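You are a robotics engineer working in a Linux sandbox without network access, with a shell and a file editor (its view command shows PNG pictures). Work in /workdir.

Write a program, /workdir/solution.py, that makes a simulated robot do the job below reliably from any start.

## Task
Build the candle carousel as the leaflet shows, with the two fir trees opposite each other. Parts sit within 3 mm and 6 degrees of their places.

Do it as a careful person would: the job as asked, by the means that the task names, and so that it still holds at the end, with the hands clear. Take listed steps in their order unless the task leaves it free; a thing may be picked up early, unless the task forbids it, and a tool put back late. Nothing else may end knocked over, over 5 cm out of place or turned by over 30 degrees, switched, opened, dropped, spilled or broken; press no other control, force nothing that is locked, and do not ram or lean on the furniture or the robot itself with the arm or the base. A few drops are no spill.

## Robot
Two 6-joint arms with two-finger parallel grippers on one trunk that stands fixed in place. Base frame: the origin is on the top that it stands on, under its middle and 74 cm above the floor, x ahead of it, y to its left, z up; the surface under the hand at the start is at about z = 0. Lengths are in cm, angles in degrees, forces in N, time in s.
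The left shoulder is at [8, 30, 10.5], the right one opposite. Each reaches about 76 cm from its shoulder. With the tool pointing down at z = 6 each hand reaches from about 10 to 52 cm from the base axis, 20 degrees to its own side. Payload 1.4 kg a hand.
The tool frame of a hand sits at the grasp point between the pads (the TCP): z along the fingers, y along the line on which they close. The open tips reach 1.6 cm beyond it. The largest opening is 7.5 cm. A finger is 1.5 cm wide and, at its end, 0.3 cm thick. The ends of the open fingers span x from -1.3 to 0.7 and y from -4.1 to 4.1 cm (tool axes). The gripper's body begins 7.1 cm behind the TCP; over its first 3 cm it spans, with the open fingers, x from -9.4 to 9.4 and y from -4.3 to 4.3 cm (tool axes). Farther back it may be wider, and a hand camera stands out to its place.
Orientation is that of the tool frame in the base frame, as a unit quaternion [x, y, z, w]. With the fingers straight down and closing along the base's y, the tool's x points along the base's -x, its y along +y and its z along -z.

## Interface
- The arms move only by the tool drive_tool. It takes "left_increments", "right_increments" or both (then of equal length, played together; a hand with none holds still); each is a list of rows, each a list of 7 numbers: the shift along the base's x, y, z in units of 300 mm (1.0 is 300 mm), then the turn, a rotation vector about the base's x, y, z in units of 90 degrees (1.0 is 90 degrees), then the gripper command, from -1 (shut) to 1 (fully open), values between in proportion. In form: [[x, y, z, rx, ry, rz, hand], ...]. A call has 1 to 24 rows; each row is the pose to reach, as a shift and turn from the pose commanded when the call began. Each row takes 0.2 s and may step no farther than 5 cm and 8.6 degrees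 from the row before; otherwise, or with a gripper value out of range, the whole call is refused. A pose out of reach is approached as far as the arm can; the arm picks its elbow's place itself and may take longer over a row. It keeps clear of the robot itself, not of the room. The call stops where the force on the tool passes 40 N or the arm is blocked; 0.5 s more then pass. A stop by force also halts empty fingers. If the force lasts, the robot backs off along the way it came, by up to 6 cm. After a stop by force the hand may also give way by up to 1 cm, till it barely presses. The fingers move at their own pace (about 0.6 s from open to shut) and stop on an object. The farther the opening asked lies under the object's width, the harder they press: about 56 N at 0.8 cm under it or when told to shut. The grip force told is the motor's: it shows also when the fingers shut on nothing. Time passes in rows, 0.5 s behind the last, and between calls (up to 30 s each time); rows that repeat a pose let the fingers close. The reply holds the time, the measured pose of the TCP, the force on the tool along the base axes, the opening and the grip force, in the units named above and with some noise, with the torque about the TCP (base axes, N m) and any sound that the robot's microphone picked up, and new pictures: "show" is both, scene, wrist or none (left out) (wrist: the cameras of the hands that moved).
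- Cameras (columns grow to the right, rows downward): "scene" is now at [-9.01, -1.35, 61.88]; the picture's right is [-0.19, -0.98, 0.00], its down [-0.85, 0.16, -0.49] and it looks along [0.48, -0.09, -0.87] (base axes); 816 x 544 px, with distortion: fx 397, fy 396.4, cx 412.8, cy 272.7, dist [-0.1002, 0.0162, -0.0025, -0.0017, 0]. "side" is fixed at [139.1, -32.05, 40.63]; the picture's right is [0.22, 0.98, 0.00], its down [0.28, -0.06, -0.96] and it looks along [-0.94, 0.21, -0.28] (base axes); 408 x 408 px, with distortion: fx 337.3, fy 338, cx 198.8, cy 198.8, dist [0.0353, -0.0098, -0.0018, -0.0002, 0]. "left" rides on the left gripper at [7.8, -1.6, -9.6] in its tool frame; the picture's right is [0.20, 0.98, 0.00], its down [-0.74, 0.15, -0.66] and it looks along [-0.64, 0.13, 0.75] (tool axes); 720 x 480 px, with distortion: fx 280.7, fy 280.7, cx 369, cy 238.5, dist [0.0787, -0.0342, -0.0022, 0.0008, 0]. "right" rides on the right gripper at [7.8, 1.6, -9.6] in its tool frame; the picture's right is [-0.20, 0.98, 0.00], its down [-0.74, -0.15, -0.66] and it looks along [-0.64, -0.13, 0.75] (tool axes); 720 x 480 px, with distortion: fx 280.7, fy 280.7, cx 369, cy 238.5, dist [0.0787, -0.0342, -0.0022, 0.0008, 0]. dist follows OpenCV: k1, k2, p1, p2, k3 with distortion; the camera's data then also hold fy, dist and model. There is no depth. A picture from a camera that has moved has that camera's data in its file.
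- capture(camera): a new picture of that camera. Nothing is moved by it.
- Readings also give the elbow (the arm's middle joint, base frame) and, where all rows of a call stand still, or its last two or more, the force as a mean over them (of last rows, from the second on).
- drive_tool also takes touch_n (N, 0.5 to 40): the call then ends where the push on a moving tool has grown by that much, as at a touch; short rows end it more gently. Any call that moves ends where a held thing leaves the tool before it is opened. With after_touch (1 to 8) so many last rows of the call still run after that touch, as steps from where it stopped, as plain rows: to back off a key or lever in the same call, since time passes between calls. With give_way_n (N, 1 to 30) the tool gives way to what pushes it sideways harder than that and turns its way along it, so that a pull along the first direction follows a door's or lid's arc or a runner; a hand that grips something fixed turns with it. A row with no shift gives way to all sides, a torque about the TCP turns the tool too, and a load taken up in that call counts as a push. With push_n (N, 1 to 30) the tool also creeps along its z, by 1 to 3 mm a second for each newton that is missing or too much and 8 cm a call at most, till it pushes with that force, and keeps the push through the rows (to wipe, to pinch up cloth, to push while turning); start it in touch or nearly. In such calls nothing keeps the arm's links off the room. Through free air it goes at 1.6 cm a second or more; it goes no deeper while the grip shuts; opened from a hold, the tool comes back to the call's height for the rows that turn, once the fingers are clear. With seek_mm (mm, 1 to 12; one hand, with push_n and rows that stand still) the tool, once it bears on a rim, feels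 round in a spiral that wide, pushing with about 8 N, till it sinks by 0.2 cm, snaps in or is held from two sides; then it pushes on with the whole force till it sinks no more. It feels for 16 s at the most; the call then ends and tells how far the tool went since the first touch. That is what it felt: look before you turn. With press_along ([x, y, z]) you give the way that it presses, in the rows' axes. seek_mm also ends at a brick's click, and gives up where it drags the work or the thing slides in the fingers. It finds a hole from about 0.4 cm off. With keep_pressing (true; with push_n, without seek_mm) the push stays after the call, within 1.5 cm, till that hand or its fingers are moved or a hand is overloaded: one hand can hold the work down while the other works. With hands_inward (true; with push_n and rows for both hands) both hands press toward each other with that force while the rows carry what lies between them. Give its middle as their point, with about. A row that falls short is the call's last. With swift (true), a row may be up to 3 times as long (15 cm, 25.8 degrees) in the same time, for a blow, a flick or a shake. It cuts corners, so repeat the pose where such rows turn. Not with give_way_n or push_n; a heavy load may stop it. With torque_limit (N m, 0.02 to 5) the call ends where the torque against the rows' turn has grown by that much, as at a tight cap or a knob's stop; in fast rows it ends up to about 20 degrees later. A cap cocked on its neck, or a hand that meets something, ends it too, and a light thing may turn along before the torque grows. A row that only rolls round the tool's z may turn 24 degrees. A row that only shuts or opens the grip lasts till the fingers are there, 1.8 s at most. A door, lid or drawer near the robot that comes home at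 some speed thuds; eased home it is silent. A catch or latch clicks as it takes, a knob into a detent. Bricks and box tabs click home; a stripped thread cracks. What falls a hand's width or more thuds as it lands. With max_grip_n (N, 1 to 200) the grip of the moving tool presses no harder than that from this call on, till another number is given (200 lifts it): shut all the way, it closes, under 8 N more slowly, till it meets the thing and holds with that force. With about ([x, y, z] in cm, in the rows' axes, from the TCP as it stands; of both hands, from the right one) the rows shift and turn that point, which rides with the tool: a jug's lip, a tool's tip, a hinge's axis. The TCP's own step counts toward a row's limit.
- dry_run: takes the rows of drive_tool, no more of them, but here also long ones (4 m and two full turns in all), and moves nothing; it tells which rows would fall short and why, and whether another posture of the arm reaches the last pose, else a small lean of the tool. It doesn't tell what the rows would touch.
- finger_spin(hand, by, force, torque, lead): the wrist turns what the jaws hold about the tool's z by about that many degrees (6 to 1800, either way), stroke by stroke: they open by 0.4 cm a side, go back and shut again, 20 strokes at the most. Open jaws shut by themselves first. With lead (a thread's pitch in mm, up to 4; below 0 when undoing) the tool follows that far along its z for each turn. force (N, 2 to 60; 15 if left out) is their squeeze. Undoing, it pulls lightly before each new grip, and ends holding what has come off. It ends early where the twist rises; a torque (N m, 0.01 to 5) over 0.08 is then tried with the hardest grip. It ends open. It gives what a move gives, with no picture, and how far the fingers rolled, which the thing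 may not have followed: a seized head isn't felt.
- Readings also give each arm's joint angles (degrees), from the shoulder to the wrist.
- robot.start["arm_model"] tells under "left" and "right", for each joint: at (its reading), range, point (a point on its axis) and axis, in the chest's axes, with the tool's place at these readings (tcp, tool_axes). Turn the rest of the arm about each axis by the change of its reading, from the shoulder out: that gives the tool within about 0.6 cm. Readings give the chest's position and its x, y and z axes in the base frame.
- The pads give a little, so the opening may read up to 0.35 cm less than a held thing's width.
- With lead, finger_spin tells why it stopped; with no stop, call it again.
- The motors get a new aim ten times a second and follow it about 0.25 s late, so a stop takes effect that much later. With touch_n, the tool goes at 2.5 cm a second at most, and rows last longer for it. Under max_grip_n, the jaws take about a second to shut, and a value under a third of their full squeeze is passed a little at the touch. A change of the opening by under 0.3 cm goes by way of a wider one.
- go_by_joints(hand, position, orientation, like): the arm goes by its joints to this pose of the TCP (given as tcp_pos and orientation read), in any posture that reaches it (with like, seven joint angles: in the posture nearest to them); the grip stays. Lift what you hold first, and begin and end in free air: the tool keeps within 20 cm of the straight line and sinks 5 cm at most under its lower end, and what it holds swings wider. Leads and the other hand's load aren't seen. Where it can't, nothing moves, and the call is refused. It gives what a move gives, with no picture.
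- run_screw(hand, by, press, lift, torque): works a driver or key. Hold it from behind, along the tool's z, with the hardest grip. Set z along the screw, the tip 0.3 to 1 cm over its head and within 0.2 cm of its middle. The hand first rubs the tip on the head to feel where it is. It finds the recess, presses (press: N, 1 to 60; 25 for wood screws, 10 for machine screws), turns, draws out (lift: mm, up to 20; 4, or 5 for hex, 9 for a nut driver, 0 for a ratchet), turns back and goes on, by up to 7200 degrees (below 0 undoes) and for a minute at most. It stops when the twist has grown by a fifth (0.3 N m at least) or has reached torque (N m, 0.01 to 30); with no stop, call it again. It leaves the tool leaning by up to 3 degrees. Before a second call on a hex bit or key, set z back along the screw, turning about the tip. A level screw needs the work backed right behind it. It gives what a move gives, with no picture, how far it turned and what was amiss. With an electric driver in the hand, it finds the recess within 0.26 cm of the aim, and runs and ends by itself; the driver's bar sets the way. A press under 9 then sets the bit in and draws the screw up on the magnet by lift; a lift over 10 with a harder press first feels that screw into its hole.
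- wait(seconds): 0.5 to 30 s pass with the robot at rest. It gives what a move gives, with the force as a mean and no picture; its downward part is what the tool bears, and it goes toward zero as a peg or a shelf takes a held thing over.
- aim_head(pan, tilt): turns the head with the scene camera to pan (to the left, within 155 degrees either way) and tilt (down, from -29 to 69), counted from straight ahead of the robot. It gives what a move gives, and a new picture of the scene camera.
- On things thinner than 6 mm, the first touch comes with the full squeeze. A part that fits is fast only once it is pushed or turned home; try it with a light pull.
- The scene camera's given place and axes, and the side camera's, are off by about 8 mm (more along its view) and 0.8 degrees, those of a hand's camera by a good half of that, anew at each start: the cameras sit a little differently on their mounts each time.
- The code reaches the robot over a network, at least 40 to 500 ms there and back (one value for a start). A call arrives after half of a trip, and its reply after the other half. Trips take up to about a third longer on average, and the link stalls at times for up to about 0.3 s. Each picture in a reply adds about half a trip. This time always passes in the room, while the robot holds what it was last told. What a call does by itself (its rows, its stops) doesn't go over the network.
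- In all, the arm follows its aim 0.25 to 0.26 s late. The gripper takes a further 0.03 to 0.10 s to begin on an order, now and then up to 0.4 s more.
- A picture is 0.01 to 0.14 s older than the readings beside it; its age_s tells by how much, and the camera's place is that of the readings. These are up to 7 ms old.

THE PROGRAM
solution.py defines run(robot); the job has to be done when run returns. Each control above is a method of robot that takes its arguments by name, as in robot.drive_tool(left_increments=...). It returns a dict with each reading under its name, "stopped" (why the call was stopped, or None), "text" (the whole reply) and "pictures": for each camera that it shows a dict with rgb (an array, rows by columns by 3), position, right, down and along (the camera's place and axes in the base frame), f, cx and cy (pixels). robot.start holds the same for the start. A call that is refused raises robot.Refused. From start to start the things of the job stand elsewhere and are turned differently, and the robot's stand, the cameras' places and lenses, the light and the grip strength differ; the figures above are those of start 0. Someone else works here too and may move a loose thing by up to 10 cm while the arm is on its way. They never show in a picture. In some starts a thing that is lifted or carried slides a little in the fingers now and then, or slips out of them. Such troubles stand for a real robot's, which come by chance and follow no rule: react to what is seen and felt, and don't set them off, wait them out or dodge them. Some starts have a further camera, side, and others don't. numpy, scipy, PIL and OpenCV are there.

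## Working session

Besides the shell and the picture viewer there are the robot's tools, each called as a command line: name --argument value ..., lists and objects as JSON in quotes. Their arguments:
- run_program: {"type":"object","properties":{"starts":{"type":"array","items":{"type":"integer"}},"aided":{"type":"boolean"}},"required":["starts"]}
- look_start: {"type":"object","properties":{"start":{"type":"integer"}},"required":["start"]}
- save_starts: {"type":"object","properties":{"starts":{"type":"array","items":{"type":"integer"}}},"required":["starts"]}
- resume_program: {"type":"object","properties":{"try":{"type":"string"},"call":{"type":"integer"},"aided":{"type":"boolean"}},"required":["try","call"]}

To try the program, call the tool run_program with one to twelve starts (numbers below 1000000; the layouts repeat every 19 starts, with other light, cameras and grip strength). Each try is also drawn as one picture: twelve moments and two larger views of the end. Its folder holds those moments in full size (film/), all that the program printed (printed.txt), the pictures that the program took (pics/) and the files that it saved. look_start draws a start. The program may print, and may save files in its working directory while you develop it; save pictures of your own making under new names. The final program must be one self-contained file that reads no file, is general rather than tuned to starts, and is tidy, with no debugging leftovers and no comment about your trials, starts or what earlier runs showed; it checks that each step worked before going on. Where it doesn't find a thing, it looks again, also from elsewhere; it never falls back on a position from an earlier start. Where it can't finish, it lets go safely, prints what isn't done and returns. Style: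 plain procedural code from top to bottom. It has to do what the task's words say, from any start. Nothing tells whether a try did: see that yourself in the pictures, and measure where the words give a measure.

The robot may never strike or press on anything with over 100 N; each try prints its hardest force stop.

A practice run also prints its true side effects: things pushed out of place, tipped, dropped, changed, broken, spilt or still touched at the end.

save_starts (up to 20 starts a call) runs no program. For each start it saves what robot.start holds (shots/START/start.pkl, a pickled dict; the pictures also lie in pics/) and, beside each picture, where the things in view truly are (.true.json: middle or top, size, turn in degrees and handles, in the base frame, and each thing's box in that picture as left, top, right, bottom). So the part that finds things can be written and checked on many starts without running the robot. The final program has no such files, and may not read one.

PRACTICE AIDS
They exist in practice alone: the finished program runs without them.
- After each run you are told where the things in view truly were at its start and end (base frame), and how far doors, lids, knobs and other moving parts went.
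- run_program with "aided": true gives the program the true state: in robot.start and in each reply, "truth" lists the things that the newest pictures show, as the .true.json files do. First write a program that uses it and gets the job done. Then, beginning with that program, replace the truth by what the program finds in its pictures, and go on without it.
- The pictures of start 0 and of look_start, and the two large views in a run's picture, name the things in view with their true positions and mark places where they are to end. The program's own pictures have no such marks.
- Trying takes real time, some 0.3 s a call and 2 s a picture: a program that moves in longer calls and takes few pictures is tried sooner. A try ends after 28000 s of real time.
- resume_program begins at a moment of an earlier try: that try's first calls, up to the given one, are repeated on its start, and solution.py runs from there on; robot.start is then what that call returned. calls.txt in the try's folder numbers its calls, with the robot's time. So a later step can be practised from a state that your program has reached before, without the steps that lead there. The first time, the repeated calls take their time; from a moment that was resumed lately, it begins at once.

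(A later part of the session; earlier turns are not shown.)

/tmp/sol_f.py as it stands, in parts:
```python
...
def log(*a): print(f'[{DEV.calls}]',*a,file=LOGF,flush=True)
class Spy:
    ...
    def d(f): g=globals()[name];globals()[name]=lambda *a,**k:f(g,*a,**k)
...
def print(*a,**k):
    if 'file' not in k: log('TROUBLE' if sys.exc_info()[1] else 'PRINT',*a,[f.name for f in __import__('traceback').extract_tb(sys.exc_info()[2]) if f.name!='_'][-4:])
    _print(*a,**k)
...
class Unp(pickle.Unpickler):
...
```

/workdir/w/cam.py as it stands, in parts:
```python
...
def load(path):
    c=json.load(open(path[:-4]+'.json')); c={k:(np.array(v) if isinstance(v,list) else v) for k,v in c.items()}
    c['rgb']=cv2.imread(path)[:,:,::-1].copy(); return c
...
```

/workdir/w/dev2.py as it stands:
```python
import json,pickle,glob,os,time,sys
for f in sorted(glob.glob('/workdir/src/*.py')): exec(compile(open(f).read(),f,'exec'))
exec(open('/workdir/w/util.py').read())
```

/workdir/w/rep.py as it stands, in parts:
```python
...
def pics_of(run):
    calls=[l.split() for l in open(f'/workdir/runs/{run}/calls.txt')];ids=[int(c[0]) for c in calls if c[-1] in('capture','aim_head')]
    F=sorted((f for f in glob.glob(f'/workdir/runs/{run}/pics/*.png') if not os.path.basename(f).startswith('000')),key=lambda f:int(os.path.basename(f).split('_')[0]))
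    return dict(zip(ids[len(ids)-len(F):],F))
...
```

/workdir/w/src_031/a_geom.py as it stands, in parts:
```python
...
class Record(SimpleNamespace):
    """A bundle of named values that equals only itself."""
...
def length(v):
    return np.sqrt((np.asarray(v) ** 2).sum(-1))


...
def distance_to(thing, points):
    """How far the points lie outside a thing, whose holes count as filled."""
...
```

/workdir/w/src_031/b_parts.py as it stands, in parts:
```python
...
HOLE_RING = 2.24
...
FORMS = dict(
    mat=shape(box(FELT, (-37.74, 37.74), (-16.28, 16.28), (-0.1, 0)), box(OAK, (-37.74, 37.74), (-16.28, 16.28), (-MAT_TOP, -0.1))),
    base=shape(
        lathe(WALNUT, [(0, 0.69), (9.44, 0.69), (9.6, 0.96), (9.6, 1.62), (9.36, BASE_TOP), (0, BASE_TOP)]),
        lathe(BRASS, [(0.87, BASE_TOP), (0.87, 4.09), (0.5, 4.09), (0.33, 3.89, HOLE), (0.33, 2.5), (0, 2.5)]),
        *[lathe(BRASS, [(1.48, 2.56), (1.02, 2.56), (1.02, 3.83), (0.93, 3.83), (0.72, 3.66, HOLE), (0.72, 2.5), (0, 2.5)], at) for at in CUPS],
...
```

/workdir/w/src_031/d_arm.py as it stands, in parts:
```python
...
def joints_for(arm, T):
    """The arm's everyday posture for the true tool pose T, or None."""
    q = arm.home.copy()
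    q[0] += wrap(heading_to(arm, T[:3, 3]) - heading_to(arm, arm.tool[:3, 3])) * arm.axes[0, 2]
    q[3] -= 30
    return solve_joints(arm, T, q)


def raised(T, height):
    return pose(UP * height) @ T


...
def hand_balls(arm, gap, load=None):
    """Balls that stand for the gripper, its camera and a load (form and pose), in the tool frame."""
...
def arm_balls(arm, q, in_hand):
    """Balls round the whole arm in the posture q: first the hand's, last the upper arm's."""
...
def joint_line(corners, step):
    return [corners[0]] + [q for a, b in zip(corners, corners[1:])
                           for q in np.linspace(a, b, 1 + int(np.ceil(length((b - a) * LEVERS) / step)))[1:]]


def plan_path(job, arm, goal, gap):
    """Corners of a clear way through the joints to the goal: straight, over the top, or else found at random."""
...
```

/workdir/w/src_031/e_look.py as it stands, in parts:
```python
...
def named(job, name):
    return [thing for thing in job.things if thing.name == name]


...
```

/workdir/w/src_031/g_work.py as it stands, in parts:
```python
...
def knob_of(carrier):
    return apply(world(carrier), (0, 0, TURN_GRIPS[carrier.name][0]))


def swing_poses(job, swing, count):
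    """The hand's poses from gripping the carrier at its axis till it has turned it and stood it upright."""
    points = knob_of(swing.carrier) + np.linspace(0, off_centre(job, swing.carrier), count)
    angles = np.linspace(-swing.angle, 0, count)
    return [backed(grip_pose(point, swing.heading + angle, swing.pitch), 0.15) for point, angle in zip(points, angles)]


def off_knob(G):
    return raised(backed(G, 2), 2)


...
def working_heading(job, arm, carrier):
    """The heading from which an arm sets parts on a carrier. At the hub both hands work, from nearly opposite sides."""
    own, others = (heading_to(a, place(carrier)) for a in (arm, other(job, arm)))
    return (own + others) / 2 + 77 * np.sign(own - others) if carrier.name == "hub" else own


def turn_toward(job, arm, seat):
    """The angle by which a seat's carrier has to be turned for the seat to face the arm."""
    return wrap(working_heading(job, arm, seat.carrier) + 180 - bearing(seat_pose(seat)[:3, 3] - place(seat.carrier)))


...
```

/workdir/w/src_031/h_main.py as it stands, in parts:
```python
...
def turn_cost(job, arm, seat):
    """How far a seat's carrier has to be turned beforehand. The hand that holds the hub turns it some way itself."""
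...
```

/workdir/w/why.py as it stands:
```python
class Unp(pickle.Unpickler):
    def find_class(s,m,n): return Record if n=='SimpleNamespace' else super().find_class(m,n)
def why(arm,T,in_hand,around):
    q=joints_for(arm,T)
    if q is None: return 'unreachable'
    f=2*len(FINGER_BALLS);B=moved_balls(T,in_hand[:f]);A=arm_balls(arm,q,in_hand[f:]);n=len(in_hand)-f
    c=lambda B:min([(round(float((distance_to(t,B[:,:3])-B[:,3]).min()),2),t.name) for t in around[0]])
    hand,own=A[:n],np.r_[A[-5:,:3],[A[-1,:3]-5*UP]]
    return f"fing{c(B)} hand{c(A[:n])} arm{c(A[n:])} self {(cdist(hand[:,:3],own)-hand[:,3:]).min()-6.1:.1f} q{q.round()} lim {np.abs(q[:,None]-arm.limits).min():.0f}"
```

View /workdir/w/a.png

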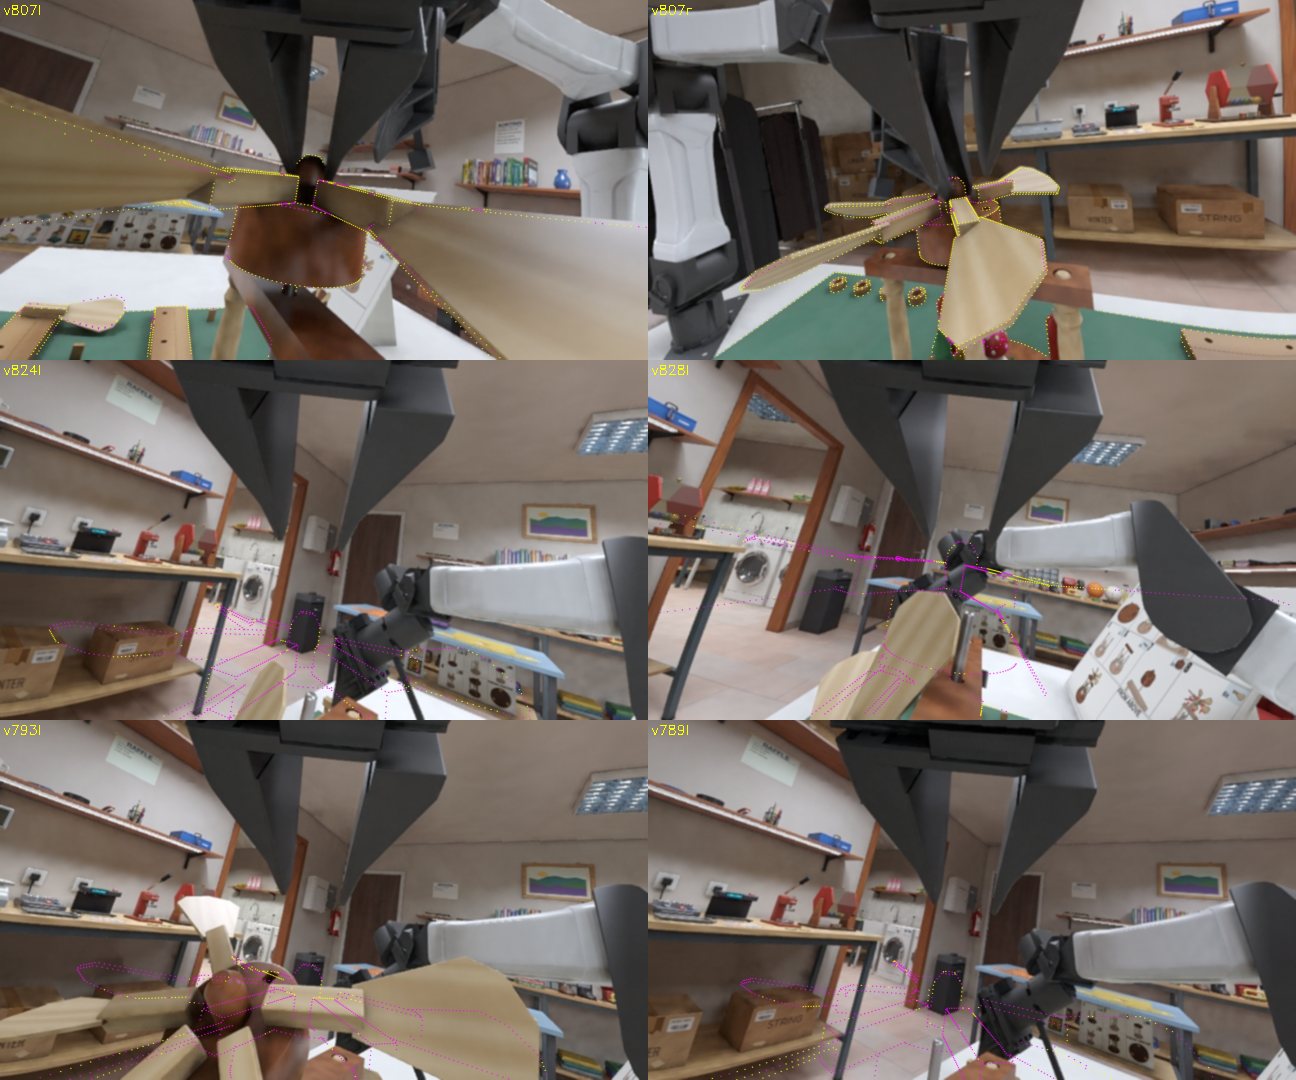

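```bash
cd /workdir; sed -n '/^def hand_balls/,/^def read_pose/p' src/d_arm.py | head -150; cat w/rep.py | head -30; ls runs/031_start2002/ck*.pkl | tr '\n' ' ' | sed 's/runs.031_start2002.//g'; grep -n 'vane' src/b_parts.py
```

```text
def hand_balls(arm, gap, load=None):
    """Balls that stand for the gripper, its camera and a load (form and pose), in the tool frame."""
    lens = arm.camera.T[:3, 3] * [0, 1, 0] + [8.5, 0, -10.45]
    finger = FINGER_BALLS + [0, gap / 2, 0, 0]
    parts = [finger, finger * [1, -1, 1, 1], PALM_BALLS, row_of_balls((-2, 0, -11.5), lens, 0.8), [[*lens, 1.3]]]
    if load:
        points = apply(load[1], outline(load[0], np.array([100.0, 100, 5]), 0.9)[0])
        parts.append(np.c_[points, np.zeros(len(points))])
    return np.vstack(parts)


def arm_balls(arm, q, in_hand):
    """Balls round the whole arm in the posture q: first the hand's, last the upper arm's."""
    e = arm.errors * ERROR_SIZES
    _, points, axes = chain(arm, q + e[:6])
    _, shoulder, elbow, wrist, yoke, _ = points + e[10:13]
    forearm = elbow + 6 * unit(np.cross(wrist - elbow, axes[2]))
    motor = yoke + axes[4] * np.sign((yoke - wrist) @ axes[4]) * 4
    return np.vstack([moved_balls(true_pose(arm, q), in_hand), [[*motor, 4.2]], row_of_balls(wrist, forearm, 3.5),
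                      row_of_balls(forearm, elbow, 4.2), row_of_balls(elbow, shoulder, 3.6)])


def held(arm):
    return arm.load and (arm.load.form, arm.load.T)


def other(job, arm):
    return job.arms[arm is job.arms[0]]


def nearest_arm(job, thing):
    return min(job.arms, key=lambda arm: length(place(thing) - arm.points[0]))


def balls_now(arm):
    return arm_balls(arm, arm.q, hand_balls(arm, arm.gap, held(arm)))


def obstacles(job, arm, but=None):
    """The things that this arm has to keep clear of, and the balls of the other arm."""
    things = [t for t in job.things + job.fixtures if t not in [but] + [a.load for a in job.arms]]
    return things, balls_now(other(job, arm))


def clearance(balls, around):
    """The least distance of the balls from the table and the obstacles; 3 cm stands for plenty."""
    things, others = around
    least = min(3.0, (balls[:, 2] - balls[:, 3]).min())
    for thing in things:
        p = apply(inverse(world(thing)), balls[:, :3])
        close = length(p - np.clip(p, thing.form.low, thing.form.high)) - balls[:, 3] < max(least, 0)
        if close.any():
            least = min(least, (distance_to(thing, balls[close, :3]) - balls[close, 3]).min())
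    return min(least, (cdist(balls[:, :3], others[:, :3]) - 1.15 * (balls[:, 3:] + others[:, 3])).min() - 0.4)


def room_in(arm, q, in_hand, around):
    """The arm's clearance in this posture; it also has to keep off its own shoulder."""
    balls = arm_balls(arm, q, in_hand)
    hand, own = balls[:len(in_hand)], np.r_[balls[-5:, :3], [balls[-1, :3] - 5 * UP]]
    return min(clearance(balls, around), 2 * ((cdist(hand[:, :3], own) - hand[:, 3:]).min() - 6.1), (FOLDED_ELBOW - q[2]) / 2)


def joint_line(corners, step):
    return [corners[0]] + [q for a, b in zip(corners, corners[1:])
                           for q in np.linspace(a, b, 1 + int(np.ceil(length((b - a) * LEVERS) / step)))[1:]]


def plan_path(job, arm, goal, gap):
    """Corners of a clear way through the joints to the goal: straight, over the top, or else found at random."""
    around, in_hand, start = obstacles(job, arm), hand_balls(arm, max(gap, arm.gap), held(arm)), arm.q
    room = lambda q: room_in(arm, q, in_hand, around)
    apart = lambda a, b: length((b - a) * LEVERS)
    ends = [(start, room(start) - 0.15), (goal, room(goal) - 0.15)]
    margin = 1.5 if len(arm.sightings) > 3 else 2.9

    def clear(*corners):
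        line = joint_line(corners, 1.0)[1:]
        return all(room(q) >= min([margin] + [least + 0.12 * apart(q, end) for end, least in ends]) for q in line[3::6] + line)

    def above(q):
        found = [solve_joints(arm, raised(true_pose(arm, q), height), q) for height in (3, 7)]
        return [q] + [p for p in found if p is not None] + [q - [0, rise, 0, 0, 0, 0] for rise in (6, 14)]

    def within_limits(q):
        return np.clip(q, arm.limits[:, 0] + 2, arm.limits[:, 1] - 2)

    ways = [[start, within_limits(a), within_limits(b), goal] for a in above(start) for b in above(goal)]
    for way in sorted(ways, key=lambda way: sum(map(apart, way, way[1:]))):
        if clear(*way):
            return way
    trees, rng = ([[start]], [[goal]]), np.random.default_rng(0)
    for turn in range(1500):
        tree, facing = trees[turn % 2], trees[1 - turn % 2]
        target = within_limits(start + rng.uniform() * (goal - start) + rng.normal(size=6) * [20, 25, 25, 25, 15, 15] - [0, 10, 0, 0, 0, 0])
        way = min(tree, key=lambda way: apart(way[-1], target))
        q = way[-1] + (target - way[-1]) * min(1, rng.uniform(3, 15) / apart(way[-1], target))
        if clear(way[-1], q):
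            tree.append(way + [q])
            rest = min(facing, key=lambda way: apart(way[-1], q))
            if clear(q, rest[-1]):
                way, short = (tree[-1] + rest[::-1])[::-1 if turn % 2 else 1], [start]
                while len(way) > 1:
                    way = way[next((k for k in range(len(way) - 1, 1, -1) if clear(way[0], way[k])), 1):]
                    short.append(way[0])
                return short
    raise Trouble(f"no clear way for the {arm.side} arm")


# ---------------------------------------------------------------- moving

def play(job, arm, poses, **options):
    """Send the tool through these poses, given as they are read. Tells why it stopped short, if it did."""
    for first in range(0, len(poses), 24):
        part = poses[first:first + 24]
        grip = 2 * arm.opening / OPEN - 1
        rows = [[*map(float, twist_between(arm.command, T) / np.repeat([30, np.pi / 2], 3)), float(grip)] for T in part]
        try:
            reply = job.robot.drive_tool(**{arm.side + "_increments": rows}, show="none", **options)
        except job.robot.Refused as refusal:
            return str(refusal)
        take_reading(job, reply)
        arm.command = part[-1]
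        if reply["stopped"] or "out of reach" in reply["text"]:
            arm.command, arm.lag = read_pose(reply, arm.side), np.zeros(6)
            return reply["stopped"] or "out of reach"
    return None


def pose_line(A, B, step):
    twist = twist_between(A, B)
    count = int(np.ceil(max(length(twist[:3]) / step, length(twist[3:]) / np.radians(min(7, 4 * step)), 1e-9)))
    return [twisted(A, twist * k / count) for k in range(1, count + 1)]


def travel(job, arm, T, opening=None):
    """Take the hand to the true pose T by a clear way."""
    goal = joints_for(arm, T)
    if goal is None:
        raise Trouble(f"out of the {arm.side} arm's reach")
    arm.opening = arm.opening if opening is None else opening
    poses = []
    for q in joint_line(plan_path(job, arm, goal, arm.opening), 3.0)[1:]:
        poses += pose_line((poses or [arm.command])[-1], chain(arm, q)[0], 3.5)
    arm.lag = np.zeros(6)
    stop = play(job, arm, poses + poses[-1:])
    if stop:
        raise Trouble(f"the {arm.side} arm was stopped: {stop}")


# offline access to a run's pictures
exec(open('/workdir/w/dev2.py').read());exec(open('/workdir/w/why.py').read())
def pics_of(run):
    calls=[l.split() for l in open(f'/workdir/runs/{run}/calls.txt')];ids=[int(c[0]) for c in calls if c[-1] in('capture','aim_head')]
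    F=sorted((f for f in glob.glob(f'/workdir/runs/{run}/pics/*.png') if not os.path.basename(f).startswith('000')),key=lambda f:int(os.path.basename(f).split('_')[0]))
    return dict(zip(ids[len(ids)-len(F):],F))
def crop(run,call,cx,cy,w,h,sc):
    a=cv2.imread(pics_of(run)[call])[::-1,::-1];a=a[cy-h//2:cy+h//2,cx-w//2:cx+w//2]
    a=cv2.resize((255*(a/255)**.7).astype(np.uint8),None,fx=sc,fy=sc,interpolation=cv2.INTER_CUBIC);cv2.putText(a,str(call),(3,14),0,.5,(0,255,255));return a
def load_job(run,ck):
    job=Unp(open(f'/workdir/runs/{run}/ck{ck}.pkl','rb')).load()[0];job.P=pics_of(run);job.run=run
    for t in job.things: t.turn_shows=getattr(t,'turn_shows',True)
    for c in[job.head]+[a.camera for a in job.arms]: c.tint=getattr(c,'tint',np.ones(3,np.float32))
    for t in job.things: t.form=FORMS[t.name]
    return job
MOUNT={}
def views_at(job,calls,gaps={}):
    pics=[loadpic(job.P[c]) for c in calls];sides=[job.P[c].split('_')[-1][:-4] for c in calls];V=[]
    if not MOUNT:
        st=pickle.load(open('/workdir/shots/3/start.pkl','rb'))
        for s in('left','right'): MOUNT[s]=inverse(read_pose(st,s))@camera_pose(st['pictures'][s])
    for p,s in zip(pics,sides):
        arm=job.arms[s=='right'];T=camera_pose(p)@inverse(MOUNT[s]);q=arm.home.copy();q[0]+=wrap(heading_to(arm,T[:3,3])-heading_to(arm,arm.tool[:3,3]))*arm.axes[0,2];q[3]-=30
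        arm.q=solve_joints(arm,T,q,False);arm.hand.T=true_pose(arm,arm.q);arm.gap=gaps.get(s,7.5)
        for f,k in zip(arm.fingers,(1,-1)): f.T=pose((0,k*arm.gap/2,0))
    return [capture(job,job.arms[s=='right'].camera,dict(pictures={s:p})) for p,s in zip(pics,sides)],[job.arms[s=='right'] for s in sides]
ck102.pkl ck132.pkl ck183.pkl ck22.pkl ck251.pkl ck283.pkl ck320.pkl ck351.pkl ck391.pkl ck428.pkl ck460.pkl ck526.pkl ck572.pkl ck58.pkl ck612.pkl ck652.pkl ck728.pkl ck769.pkl ck809.pkl 21:# A seated vane tips over the hub's edge by the play of its peg.
58:    vane=shape(box(PINE, (-0.49, 3.72), (-0.57, 0.57), (0.93, 2.05)), box(PINE, (-VANE_PEG, VANE_PEG), (-VANE_PEG, VANE_PEG), (0, 0.93)),
85:       (group(("rack", 0), *[("vane", (0, y, 0.42)) for y in (-7, 0, 7)]), 2), (ALONE["crossbar"], 1), (ALONE["hub"], 1),
89:PERIODS = dict(mat=180, base=180, turntable=90, crossbar=180, hub=60, vane=360, rack=360)
```

```bash
cd /workdir; export OMP_NUM_THREADS=1; cat > /tmp/t.py <<'EOF'
exec(open('/workdir/w/rep.py').read())
import re
np.set_printoptions(precision=1,suppress=True,linewidth=200)
for st in (2002,2005,2008,2011,2000,2001,2004,2007):
    run=f'031_start{st}';L=open(f'runs/{run}/log.txt').read()
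    cks=[int(x) for x in re.findall(r'\[(\d+)\] CHECKPOINT',L)]
    for ck in cks[15:19]:
        job=Unp(open(f'/workdir/runs/{run}/ck{ck}.pkl','rb')).load()[0]
        for t in job.things: t.form=FORMS[t.name]
        L_,R=job.arms;hub=named(job,'hub')[0];seats=[s for s in job.steps[-1] if s.part is None]
        seat=min(seats,key=lambda s:abs(turn_cost(job,R,s)))
        swing=Record(arm=L_,carrier=hub,pitch=63,angle=turn_toward(job,R,seat),heading=working_heading(job,L_,hub))
        so=[raised(off_knob(swing_poses(job,swing,1)[0]),up) for up in (1.5,.5,-.5)]
        k=next((i for i,T in enumerate(so) if joints_for(L_,T) is not None),2);goal=joints_for(L_,so[k])
        if len(seats)>2 and st!=2011: continue
        way=plan_path(job,L_,goal,2.9);ih=hand_balls(L_,2.9);fan=[t for t in job.things if t.parent is hub]+[hub]
        out=[]
        for q in joint_line(way,2.5):
            B=arm_balls(L_,q,ih);d=np.min([distance_to(t,B[:,:3])-B[:,3] for t in fan],0);cam=B[len(ih)-1,:3]-knob_of(hub)
            out.append(f"{d.min():.1f}{'c' if len(ih)-9<=d.argmin()<len(ih) else 'a' if d.argmin()>=len(ih) else 'f'}({length(cam[:2]):.0f},{cam[2]:.0f})")
        print(st,ck,len(seats),'ang',round(swing.angle),'so',k,'corners',len(way),L_.q,goal,'\n   ',' '.join(out))
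print(FORMS['vane'].low,FORMS['vane'].high,HOLE_RING)
EOF
python3 /tmp/t.py; ls runs/031_start2002/film runs/031_start2005/film| tr '\n' ' '
```

```text
2002 769 2 ang -64 so 0 corners 4 [ 36.3   2.7  88.   32.6  49.2 -25.3] [ 64.1   3.7  82.9  37.  128.8  24.4] 
    2.2f(16,1) 4.3f(16,2) 6.5f(17,4) 6.1f(17,4) 5.8f(17,4) 5.5f(17,4) 5.3f(17,4) 5.2f(17,4) 5.2f(17,5) 5.2f(17,5) 4.7c(17,5) 4.5c(17,5) 5.4c(17,5) 6.1f(17,5) 6.4f(17,5) 6.7f(17,5) 7.0f(17,6) 5.4f(16,4) 3.7f(16,2)
2002 809 1 ang -65 so 0 corners 4 [ 35.8   3.5  87.6  34.3  49.8 -25.9] [ 63.7   4.1  82.4  37.7 129.9  25.4] 
    1.7f(16,0) 3.5f(17,2) 5.6f(17,3) 5.2f(17,3) 4.9f(17,4) 4.7f(17,4) 4.5f(17,4) 4.4f(17,4) 4.4f(17,4) 4.5c(17,4) 4.3c(17,5) 4.9f(17,5) 5.2f(17,5) 5.6f(17,5) 6.1f(17,5) 6.4f(17,5) 6.9c(17,6) 5.5f(16,4) 3.6f(16,2)
2005 739 2 ang -66 so 0 corners 4 [ 35.5   4.6  86.5  35.   48.9 -25.5] [ 63.1   6.   80.6  40.4 129.9  25.7] 
    2.2f(16,0) 2.0f(16,1) 1.9f(15,1) 1.9f(15,2) 2.0f(15,2) 2.2f(15,2) 2.6f(15,3) 3.0f(16,3) 3.5c(16,4) 3.8c(16,4) 4.7f(16,4) 5.2f(16,5) 5.9f(17,5) 6.5f(17,5) 7.0c(17,6) 5.5f(16,4) 3.7f(16,2)
2005 780 1 ang -65 so 0 corners 4 [ 35.3   5.9  85.   37.5  49.1 -26.1] [ 62.4   5.3  81.6  39.2 128.5  24.4] 
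    1.8f(16,0) 1.6f(16,1) 1.6f(16,1) 1.6f(16,2) 1.7f(15,2) 2.0f(16,2) 2.3f(16,3) 2.8f(16,3) 3.3f(16,3) 3.9f(16,4) 4.6f(16,4) 5.1f(16,4) 5.6f(17,5) 6.3f(17,5) 6.9f(17,6) 5.4f(16,4) 3.7f(16,2)
2008 735 2 ang -66 so 0 corners 4 [ 35.4   3.9  86.2  34.4  47.5 -29.9] [ 64.3   4.9  81.2  38.3 129.2  22.2] 
    2.3f(16,1) 2.1f(16,1) 2.0f(16,1) 2.0f(16,2) 2.0f(16,2) 2.2f(16,2) 2.4f(16,3) 2.7f(16,3) 3.1f(16,3) 3.4c(16,4) 3.9c(16,4) 4.6f(16,4) 5.2f(16,5) 5.9f(17,5) 6.4f(17,5) 6.9f(17,6) 5.4f(16,4) 3.7f(16,2)
2008 773 1 ang -64 so 0 corners 4 [ 35.8   4.3  86.5  35.6  48.4 -30.6] [ 63.2   3.2  83.5  36.4 126.9  19.9] 
    1.6f(16,0) 3.5f(17,2) 5.6f(17,3) 5.2f(17,3) 4.9f(17,4) 4.7f(17,4) 4.6f(17,4) 4.5f(17,4) 4.5f(17,4) 4.5c(17,4) 4.2c(17,5) 4.7c(17,5) 5.3f(17,5) 5.7f(17,5) 6.1f(17,5) 6.4f(17,5) 6.8f(17,6) 5.4f(16,4) 3.7f(16,2)
2011 617 4 ang -61 so 0 corners 4 [ 35.   24.4  60.   45.4  44.  -32.4] [ 56.7  15.8  70.   35.1 115.7  13.1] 
    2.1f(16,1) 2.0f(16,1) 2.1f(16,1) 2.2f(16,2) 2.5f(15,2) 2.9f(16,3) 3.3f(16,3) 3.9f(16,4) 4.6f(16,4) 5.3f(16,4) 6.1f(16,5) 7.0f(17,5) 7.9f(17,6) 7.4c(17,6) 6.3f(17,4) 3.7f(16,2)
2011 701 3 ang -63 so 0 corners 4 [ 34.1   4.5  85.5  37.3  46.9 -29.1] [ 61.6   3.5  83.7  37.8 125.3  20.5] 
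    2.4f(16,1) 2.2f(16,1) 2.1f(16,2) 2.2f(16,2) 2.3f(16,2) 2.5f(16,3) 2.8f(16,3) 3.2f(16,3) 3.5c(16,4) 3.6c(16,4) 4.2c(16,4) 5.2c(16,4) 6.2f(17,5) 7.0f(17,5) 7.6c(17,6) 5.7f(16,4) 3.7f(16,2)
2000 759 2 ang -64 so 0 corners 4 [ 34.6   3.1  87.8  34.5  46.6 -25.4] [ 62.6   2.2  84.8  37.  126.7  25.4] 
    1.9f(16,0) 3.9f(16,2) 6.1f(17,4) 5.7f(17,4) 5.4f(17,4) 5.1f(16,4) 4.9f(16,4) 4.8f(16,4) 4.8f(16,4) 4.9f(16,5) 4.5c(16,5) 4.2c(17,5) 5.1c(17,5) 5.9f(17,5) 6.2f(17,5) 6.5f(17,5) 6.9f(17,5) 5.4f(16,4) 3.7f(16,2)
2000 800 1 ang -63 so 0 corners 4 [ 34.6   2.9  87.3  34.9  46.8 -25.1] [ 62.1   1.5  85.8  35.8 125.   23.9] 
    2.2f(16,1) 2.1f(16,1) 2.0f(15,1) 2.1f(15,2) 2.2f(15,2) 2.4f(15,3) 2.7f(15,3) 3.1f(16,3) 3.3c(16,4) 3.8c(16,4) 4.8f(16,4) 5.2f(16,4) 5.7f(17,5) 6.2f(17,5) 6.8f(17,5) 5.4f(16,4) 3.7f(16,2)
2001 773 2 ang -64 so 0 corners 4 [ 37.7   1.1  88.9  30.2  52.5 -21.5] [ 66.5   4.1  81.3  37.8 133.   29.5] 
    2.5f(16,1) 2.3f(16,1) 2.2f(16,1) 2.2f(15,2) 2.3f(15,2) 2.4f(15,2) 2.7f(15,3) 3.0f(16,3) 3.3f(16,3) 3.3c(16,4) 3.7c(16,4) 4.6c(16,4) 5.4f(16,5) 5.9f(17,5) 6.3f(17,5) 6.8f(17,6) 5.3f(16,4) 3.7f(16,2)
2001 817 1 ang -64 so 0 corners 4 [ 38.2   1.3  88.3  32.1  52.7 -21.7] [ 66.4   3.6  81.9  37.6 132.8  29.3] 
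    2.3f(16,1) 2.1f(16,1) 2.0f(16,2) 2.0f(16,2) 2.1f(16,2) 2.3f(16,3) 2.6f(16,3) 3.0f(16,3) 3.3c(16,4) 3.7c(16,4) 4.6f(16,4) 5.1f(16,4) 5.7f(17,5) 6.2f(17,5) 6.8f(17,6) 5.3f(16,4) 3.7f(16,2)
2004 757 2 ang -64 so 0 corners 4 [ 34.5   6.   84.2  37.9  47.4 -28.8] [ 61.7   4.8  82.6  38.2 126.5  21. ] 
    2.5f(16,1) 4.6f(17,2) 6.7f(17,4) 6.4f(17,4) 6.0f(17,4) 5.8f(17,4) 5.5f(17,4) 5.4f(17,5) 5.4f(17,5) 5.3c(17,5) 4.7c(17,5) 4.2c(17,5) 4.8c(17,5) 5.6c(17,5) 6.4f(17,5) 6.6f(17,5) 6.9f(17,6) 5.4f(16,4) 3.7f(16,2)
2004 800 1 ang -63 so 0 corners 4 [ 34.6   5.8  84.6  37.9  47.9 -28.4] [ 61.3   3.8  83.8  37.5 125.6  20.2] 
    2.3f(16,1) 2.2f(16,1) 2.1f(16,2) 2.2f(15,2) 2.3f(15,2) 2.5f(15,3) 2.8f(16,3) 3.2f(16,3) 3.6c(16,4) 3.7c(16,4) 4.7c(16,4) 5.2f(16,4) 5.9f(17,5) 6.5f(17,5) 7.0f(17,6) 5.4f(16,4) 3.7f(16,2)
2007 776 2 ang -66 so 0 corners 4 [ 35.1   3.4  87.2  34.8  48.3 -23. ] [ 63.5   5.1  81.3  39.6 129.8  28.1] 
    2.2f(16,1) 4.3f(17,2) 6.5f(17,4) 6.1f(17,4) 5.7f(17,4) 5.5f(17,4) 5.3f(17,4) 5.2f(17,4) 5.1f(17,5) 5.1f(17,5) 5.2f(17,5) 4.9c(17,5) 4.4c(17,5) 5.0c(17,5) 5.8c(17,5) 6.4f(17,5) 6.6f(17,5) 7.0f(17,6) 5.4f(16,4) 3.7f(16,2)
2007 816 1 ang -64 so 0 corners 4 [ 35.2   4.8  84.9  36.5  48.3 -23.7] [ 62.7   4.   82.9  37.9 127.8  26.1] 
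    2.3f(16,1) 4.3f(16,3) 6.3f(17,4) 6.0f(17,4) 5.6f(17,4) 5.4f(17,4) 5.2f(16,5) 5.0f(16,5) 5.0f(16,5) 5.0f(16,5) 4.6c(16,5) 4.3c(17,5) 5.2c(17,5) 5.9f(17,5) 6.3f(17,5) 6.5f(17,5) 6.8f(17,6) 5.4f(16,4) 3.7f(16,2)
[-0.5 -2.   0. ] [9.7 2.  2.7] 2.24
```

```bash
cd /workdir; export OMP_NUM_THREADS=1; cat > /tmp/t.py <<'EOF'
exec(open('/workdir/w/rep.py').read())
out=[]
for st,a,b in ((2002,809,824),(2005,780,793),(2008,773,789)):
    run=f'031_start{st}';P=pics_of(run);ks=[k for k in P if a<=k<=b];print(st,[(k,P[k].split('_')[-1][:-4]) for k in ks])
    sc=[k for k in ks if 'scene' in P[k]][0]
    im=cv2.imread(P[sc]);im=im[40:440,130:730];cv2.putText(im,f'{st} {sc}',(3,14),0,.5,(0,255,255));out.append(im)
f=cv2.imread('/workdir/runs/031_start2005/film/07_1249s.png');print(f.shape);out.append(cv2.resize(f,(600,400)))
cv2.imwrite('/workdir/w/a.png',np.vstack([np.hstack(out[:2]),np.hstack(out[2:])]))
EOF
python3 /tmp/t.py; sed -n '/^def check_places/,/^def /p;/^def make_way/,/^def /p' src/e_look.py src/f_plan.py | head -60
```

```text
2002 [(811, 'scene'), (812, 'right'), (814, 'right'), (816, 'right'), (819, 'right'), (822, 'right'), (824, 'left')]
2005 [(782, 'scene'), (783, 'right'), (785, 'right'), (788, 'right'), (791, 'right'), (793, 'left')]
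2008 [(776, 'scene'), (777, 'right'), (779, 'right'), (781, 'right'), (784, 'right'), (787, 'right'), (789, 'left')]
(400, 640, 3)
def check_places(job):
    """See with the head whether all that stands loose is still where it was. Returns what has moved.
    A small part that the arms hide just now is sought when its turn comes."""
    loose = [t for t in job.things if t.parent is None and (t.name in GRIPS or t.name == "base")]
    view, before = capture(job, job.head), [thing.T for thing in loose]
    edges = measure([view], loose, job.things)
    for thing in loose:
        if thing.name == "base" and is_missing(edges, thing):
            seek(job, thing, [view])
        elif is_missing(edges, thing, 0.45):
            find_again(job, thing, [view], 12)
    return [thing for thing, T in zip(loose, before) if thing.T is not T]


# ---------------------------------------------------------------- planning a grip and a view

# The point of the pads that is put on a part's grip point.
PAD = np.array([0.2, 0, 0.9])


def grip(height, width, pitches, force=25, lift=2.0, spread=0.8):
def make_way(job, arm, poses):
    """Send the other arm to rest, or farther out, if it is in the way of these poses."""
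    idle = other(job, arm)
    in_hand, around = hand_balls(idle, OPEN), busy_space(job, arm, poses)
    if clearance(balls_now(idle), ([], around[1])) < 1.5:
        outward = np.sign(idle.points[0, 1] - arm.points[0, 1])
        asides = [swung_round(idle, raised(idle.rest, up), outward * turn) for turn, up in ((0, 0), (0, 10), (20, 10), (35, 10))]
        travel(job, idle, best_of((room_at(idle, [T], in_hand, around), T) for T in asides)[1])
```

View /workdir/w/a.png

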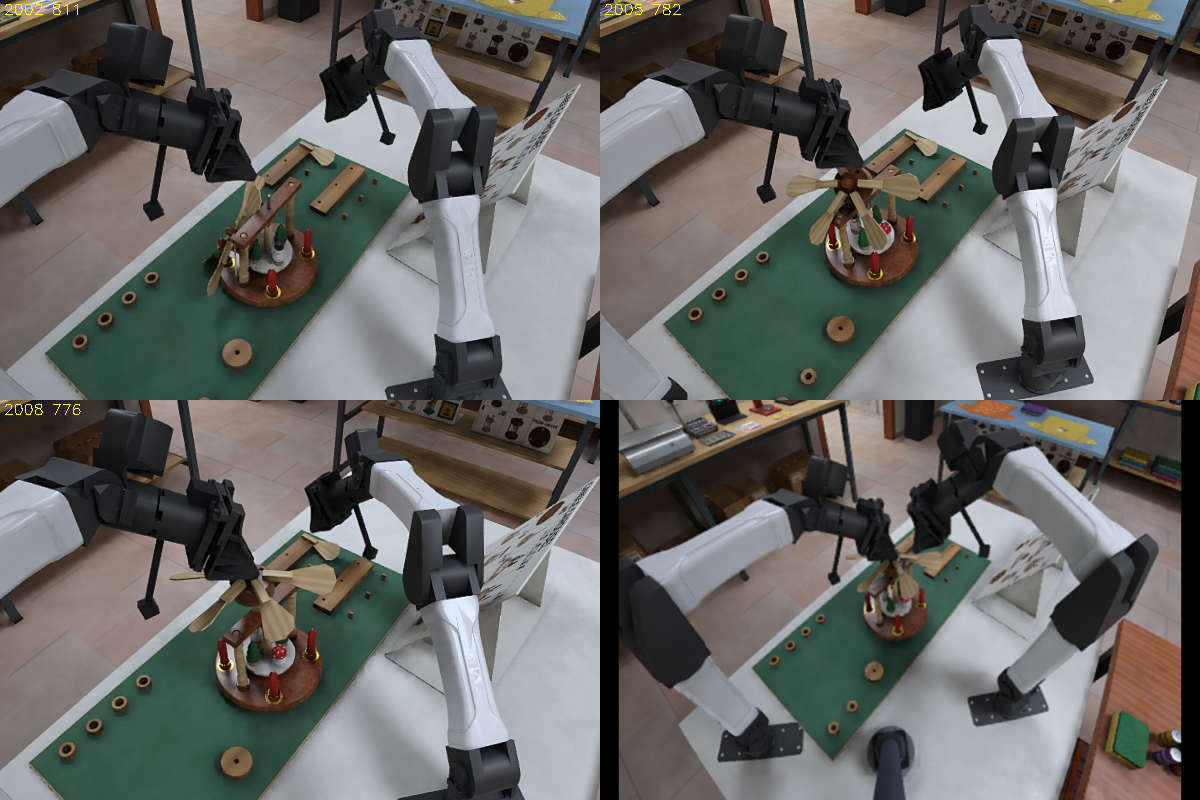

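```bash
cd /workdir; s(){ awk -v a=$2 -v b=$3 '{n=$1; gsub(/[\[\]]/,"",n); if(n+0>=a && n+0<=b) print}' runs/031_start$1/log.txt | grep -v 'CHECKP\|\] check' | sed 's/  */ /g; s/true sway.*//; s/\[ /[/g; s/np.float64//g; s/moved \[[^]]*\]//' | cut -c1-140; }; s 2011 712 762; grep -n 'hub=' src/b_parts.py; sed -n 58,60p src/b_parts.py; for k in 2003 2006 2009; do echo == $k; grep -B0 'TROUBLE\|PLAN\|FIND AG' runs/031_start$k/log.txt | grep -B1 -A2 TROUBLE | sed 's/  */ /g; s/; the commanded pose is now the measured one//' | cut -c1-190; done;  python3 w/mont.py w/a.png 2 0.45 runs/031_start2011/v71[34]r.jpg runs/031_start2011/v726r.jpg runs/031_start2011/v726l.jpg runs/031_start2011/v759r.jpg; ls runs/031_start2011/v7[1-5]* | sed 's/.*\/v//; s/.jpg//' | tr '\n' ' '
```

```text
[712] look take_hold right found 206 of 496  rest [-0.09 -0.12 0.19 -1.05 2.67 1.35]
[712] take_hold vane[0.21 0.18 0. ]0.2 s0.34/214
[713] shut right 1.08 38.4
[715] look look_at_load right found 274 of 512  rest [-0.1 -0.23 0.26 -0.63 2.04 1.24]
[715] look_at_load vane[0.7 0.07 -1.1 ]0.6 s0.64/248
[715] lifted b1.35 z1.85 a0.9
[717] look look_at left found 252 of 397  rest [-0. -0.01 -0.07 0. 0.05 0. ]
[717] look_at turnt[0.01 0.01 0. ]0.9 s0.00/0 hub[0. -0.05 0. ]1.7 s0.59/80
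[720] look swing_round left found 352 of 618  rest [0.05 -0.13 -0.14 -0.23 -0.23 -0.44]
[720] swing_round turnt[0. 0.02 0.01]1.3 s0.11/4 hub[-0.02 0.02 0. ]1.0 s0.61/84
[722] shut left 1.47 26.5
[723] SWUNG hub left -61 [-0.56 -0.18] 
[723] pitches ((64.5), (66.0)) upright at 47.9
[726] look look_at_load left found 407 of 754  rest [0.16 0.04 -0.04 0.05 -0.04 -0.26]
[726] look look_at_load right found 308 of 455  rest [0.17 0.03 -0.1 0.32 -0.09 0.04]
[726] look_at_load hub[-0.07 0.06 0. ]3.6 s0.60/116 vane[-0. -0.04 -0.01]0.5 s0.66/277
[726] TROUBLE Trying again: the vane has tipped in the fingers ['carry_out', 'set_in', 'insert', 'line_up']
[729] pitches (48, 48) upright at 47.8
[734] look look_at_load left found 223 of 426  rest [0.04 0.08 0.29 -0.29 -0.29 0.14]
[734] look look_at_load right found 272 of 539  rest [0.12 -0.23 0.15 0.35 0.23 0.98]
[734] look_at_load vane[0.01 -0. 0.01]0.1 s0.62/372
[738] look look_at_seat left found 163 of 347  rest [0.02 0.13 0.31 -0.09 -0.12 0.06]
[738] look look_at_seat right found 272 of 520  rest [-0.12 -0.28 0.17 0.13 0.68 1.24]
[738] look_at_seat vane[0. 0.02 0.01]0.2 s0.59/348
[742] look look_at_seat left found 170 of 346  rest [-0.01 0.19 0.32 -0.04 -0.05 0.05]
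[742] look look_at_seat right found 273 of 521  rest [-0.14 -0.23 0.23 0.28 0.62 1.82]
[742] look_at_seat vane[-0.01 0.01 0. ]0.1 s0.60/344
[745] follow feel_in [0.06 0.15 -0.05 0.2 -0.36 -0.02] [-5.4, -2.7, -1.3]
[746] press b0.18 z0.55 a0.6 > -0.1 > b0.33 z0.38 a0.9 [3.0, 0.9, 3.2]
[747] press b0.33 z0.38 a0.9 > -0.1 w > b0.29 z0.48 a0.9 [-0.9, 0.0, 0.9]
[749] look look_at left found 141 of 311  rest [0.06 0.16 0.13 -0.97 0.84 0.2 ]
[749] look look_at right found 262 of 479  rest [-0.04 -0.17 0.14 -0.12 1.4 1.27]
[749] look_at vane[-0. -0. 0.]0.0 s0.60/340
[754] look look_at_seat left found 155 of 340  rest [0.03 0.19 0.14 -1.09 1.04 0.15]
[754] look look_at_seat right found 266 of 511  rest [-0.13 -0.11 0.16 -0.14 1.55 1.22]
[754] look_at_seat vane[0. 0. -0.]0.0 s0.60/343
[759] look look_at_seat left found 156 of 343  rest [0.05 0.18 0.17 -1.13 1.08 0.23]
[759] look look_at_seat right found 274 of 520  rest [-0.08 -0.1 0.25 -0.37 1.71 1.28]
[759] look_at_seat vane[0. 0.01 0. ]0.1 s0.61/346
[759] TROUBLE Trying again: something gives way to the hand ['set_in', 'insert', 'line_up', 'look_at_seat']
[760] pitches (48, 48) upright at 47.9
56:    hub=shape(lathe(WALNUT, [(0, 0), (3.1, 0), (3.1, HUB_TOP), (0.79, HUB_TOP), (0.79, 4.33), (0.37, 4.9), (0, 4.9)]),
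89:PERIODS = dict(mat=180, base=180, turntable=90, crossbar=180, hub=60, vane=360, rack=360)
    vane=shape(box(PINE, (-0.49, 3.72), (-0.57, 0.57), (0.93, 2.05)), box(PINE, (-VANE_PEG, VANE_PEG), (-VANE_PEG, VANE_PEG), (0, 0.93)),
               block(PINE, apply(pose((0, 0, 1.47), turned([np.radians(29.6), 0, 0])),
                                 [(x, y, z) for x, y in BLADE for z in (-0.082, 0.082)]))),
== 2003
--
[238] TROUBLE Trying again: the left arm was stopped: out of reach ['carry_out', 'come_near', 'make_way', 'travel']
[238] PLAN snowman [27.6 15.6] right pitch 48 turn 0 at 0.0 put 31 room 1.58 seat [ 38.6 -10.6]
--
--
--
[784] TROUBLE Trying again: the fingers did not close on the hub ['hold_hub', '<lambda>', 'swing_round', 'close_on']
--
[840] PLAN vane [ 60.4 -27.3] right pitch 50 turn 0 at 2.0 put 0 room 0.55 seat [37.3 -6.3]
== 2006
--
[467] TROUBLE Trying again: the left arm was stopped: stopped in row 7 (left hand): the held thing left the tool ['fill_a_seat', 'carry_out', 'set_in', 'travel']
[470] FIND AGAIN crossbar ['scene'] True [24.3 10.2 12.2] [25.6 8.6 0.7] 
[470] PLAN crossbar [25.6 8.6] left pitch 50 turn 0 at -4.0 put -46 room 0.56 seat [ 41.6 -10.1]
== 2009
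--
[454] TROUBLE Trying again: the left arm was stopped: stopped in row 8 (left hand): the held thing left the tool ['fill_a_seat', 'carry_out', 'set_in', 'travel']
[457] FIND AGAIN crossbar ['scene'] True [24.8 8.5 14.2] [25.8 7.1 0.7] 
[457] PLAN crossbar [25.8 7.1] left pitch 50 turn 0 at -4.0 put -45 room 0.56 seat [ 41.8 -10.6]
--
[470] TROUBLE Trying again: the left arm was stopped: stopped in row 3 (left hand): the held thing left the tool ['lift_free', 'slide', '<lambda>', 'follow']
[473] FIND AGAIN crossbar ['scene'] True [24.8 8.1 6.6] [25.9 6.9 0.7] 
[473] PLAN crossbar [25.9 6.9] left pitch 45 turn 0 at 0.0 put -45 room 0.7 seat [ 41.8 -10.6]
712r 715r 717l 720l 726l 726r 734l 734r 738l 738r 742l 742r 749l 749r 754l 754r 759l 759r [ WARN:0@0.006] global loadsave.cpp:275 findDecoder imread_('runs/031_start2011/v71[34]r.jpg'): can't open/read file: check file path/integrity
Traceback (most recent call last):
  File "/workdir/w/mont.py", line 9, in <module>
    a=cv2.resize(a,None,fx=sc,fy=sc,interpolation=cv2.INTER_CUBIC if sc>1 else cv2.INTER_AREA)
cv2.error: OpenCV(4.12.0) /io/opencv/modules/imgproc/src/resize.cpp:4208: error: (-215:Assertion failed) !ssize.empty() in function 'resize'
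```

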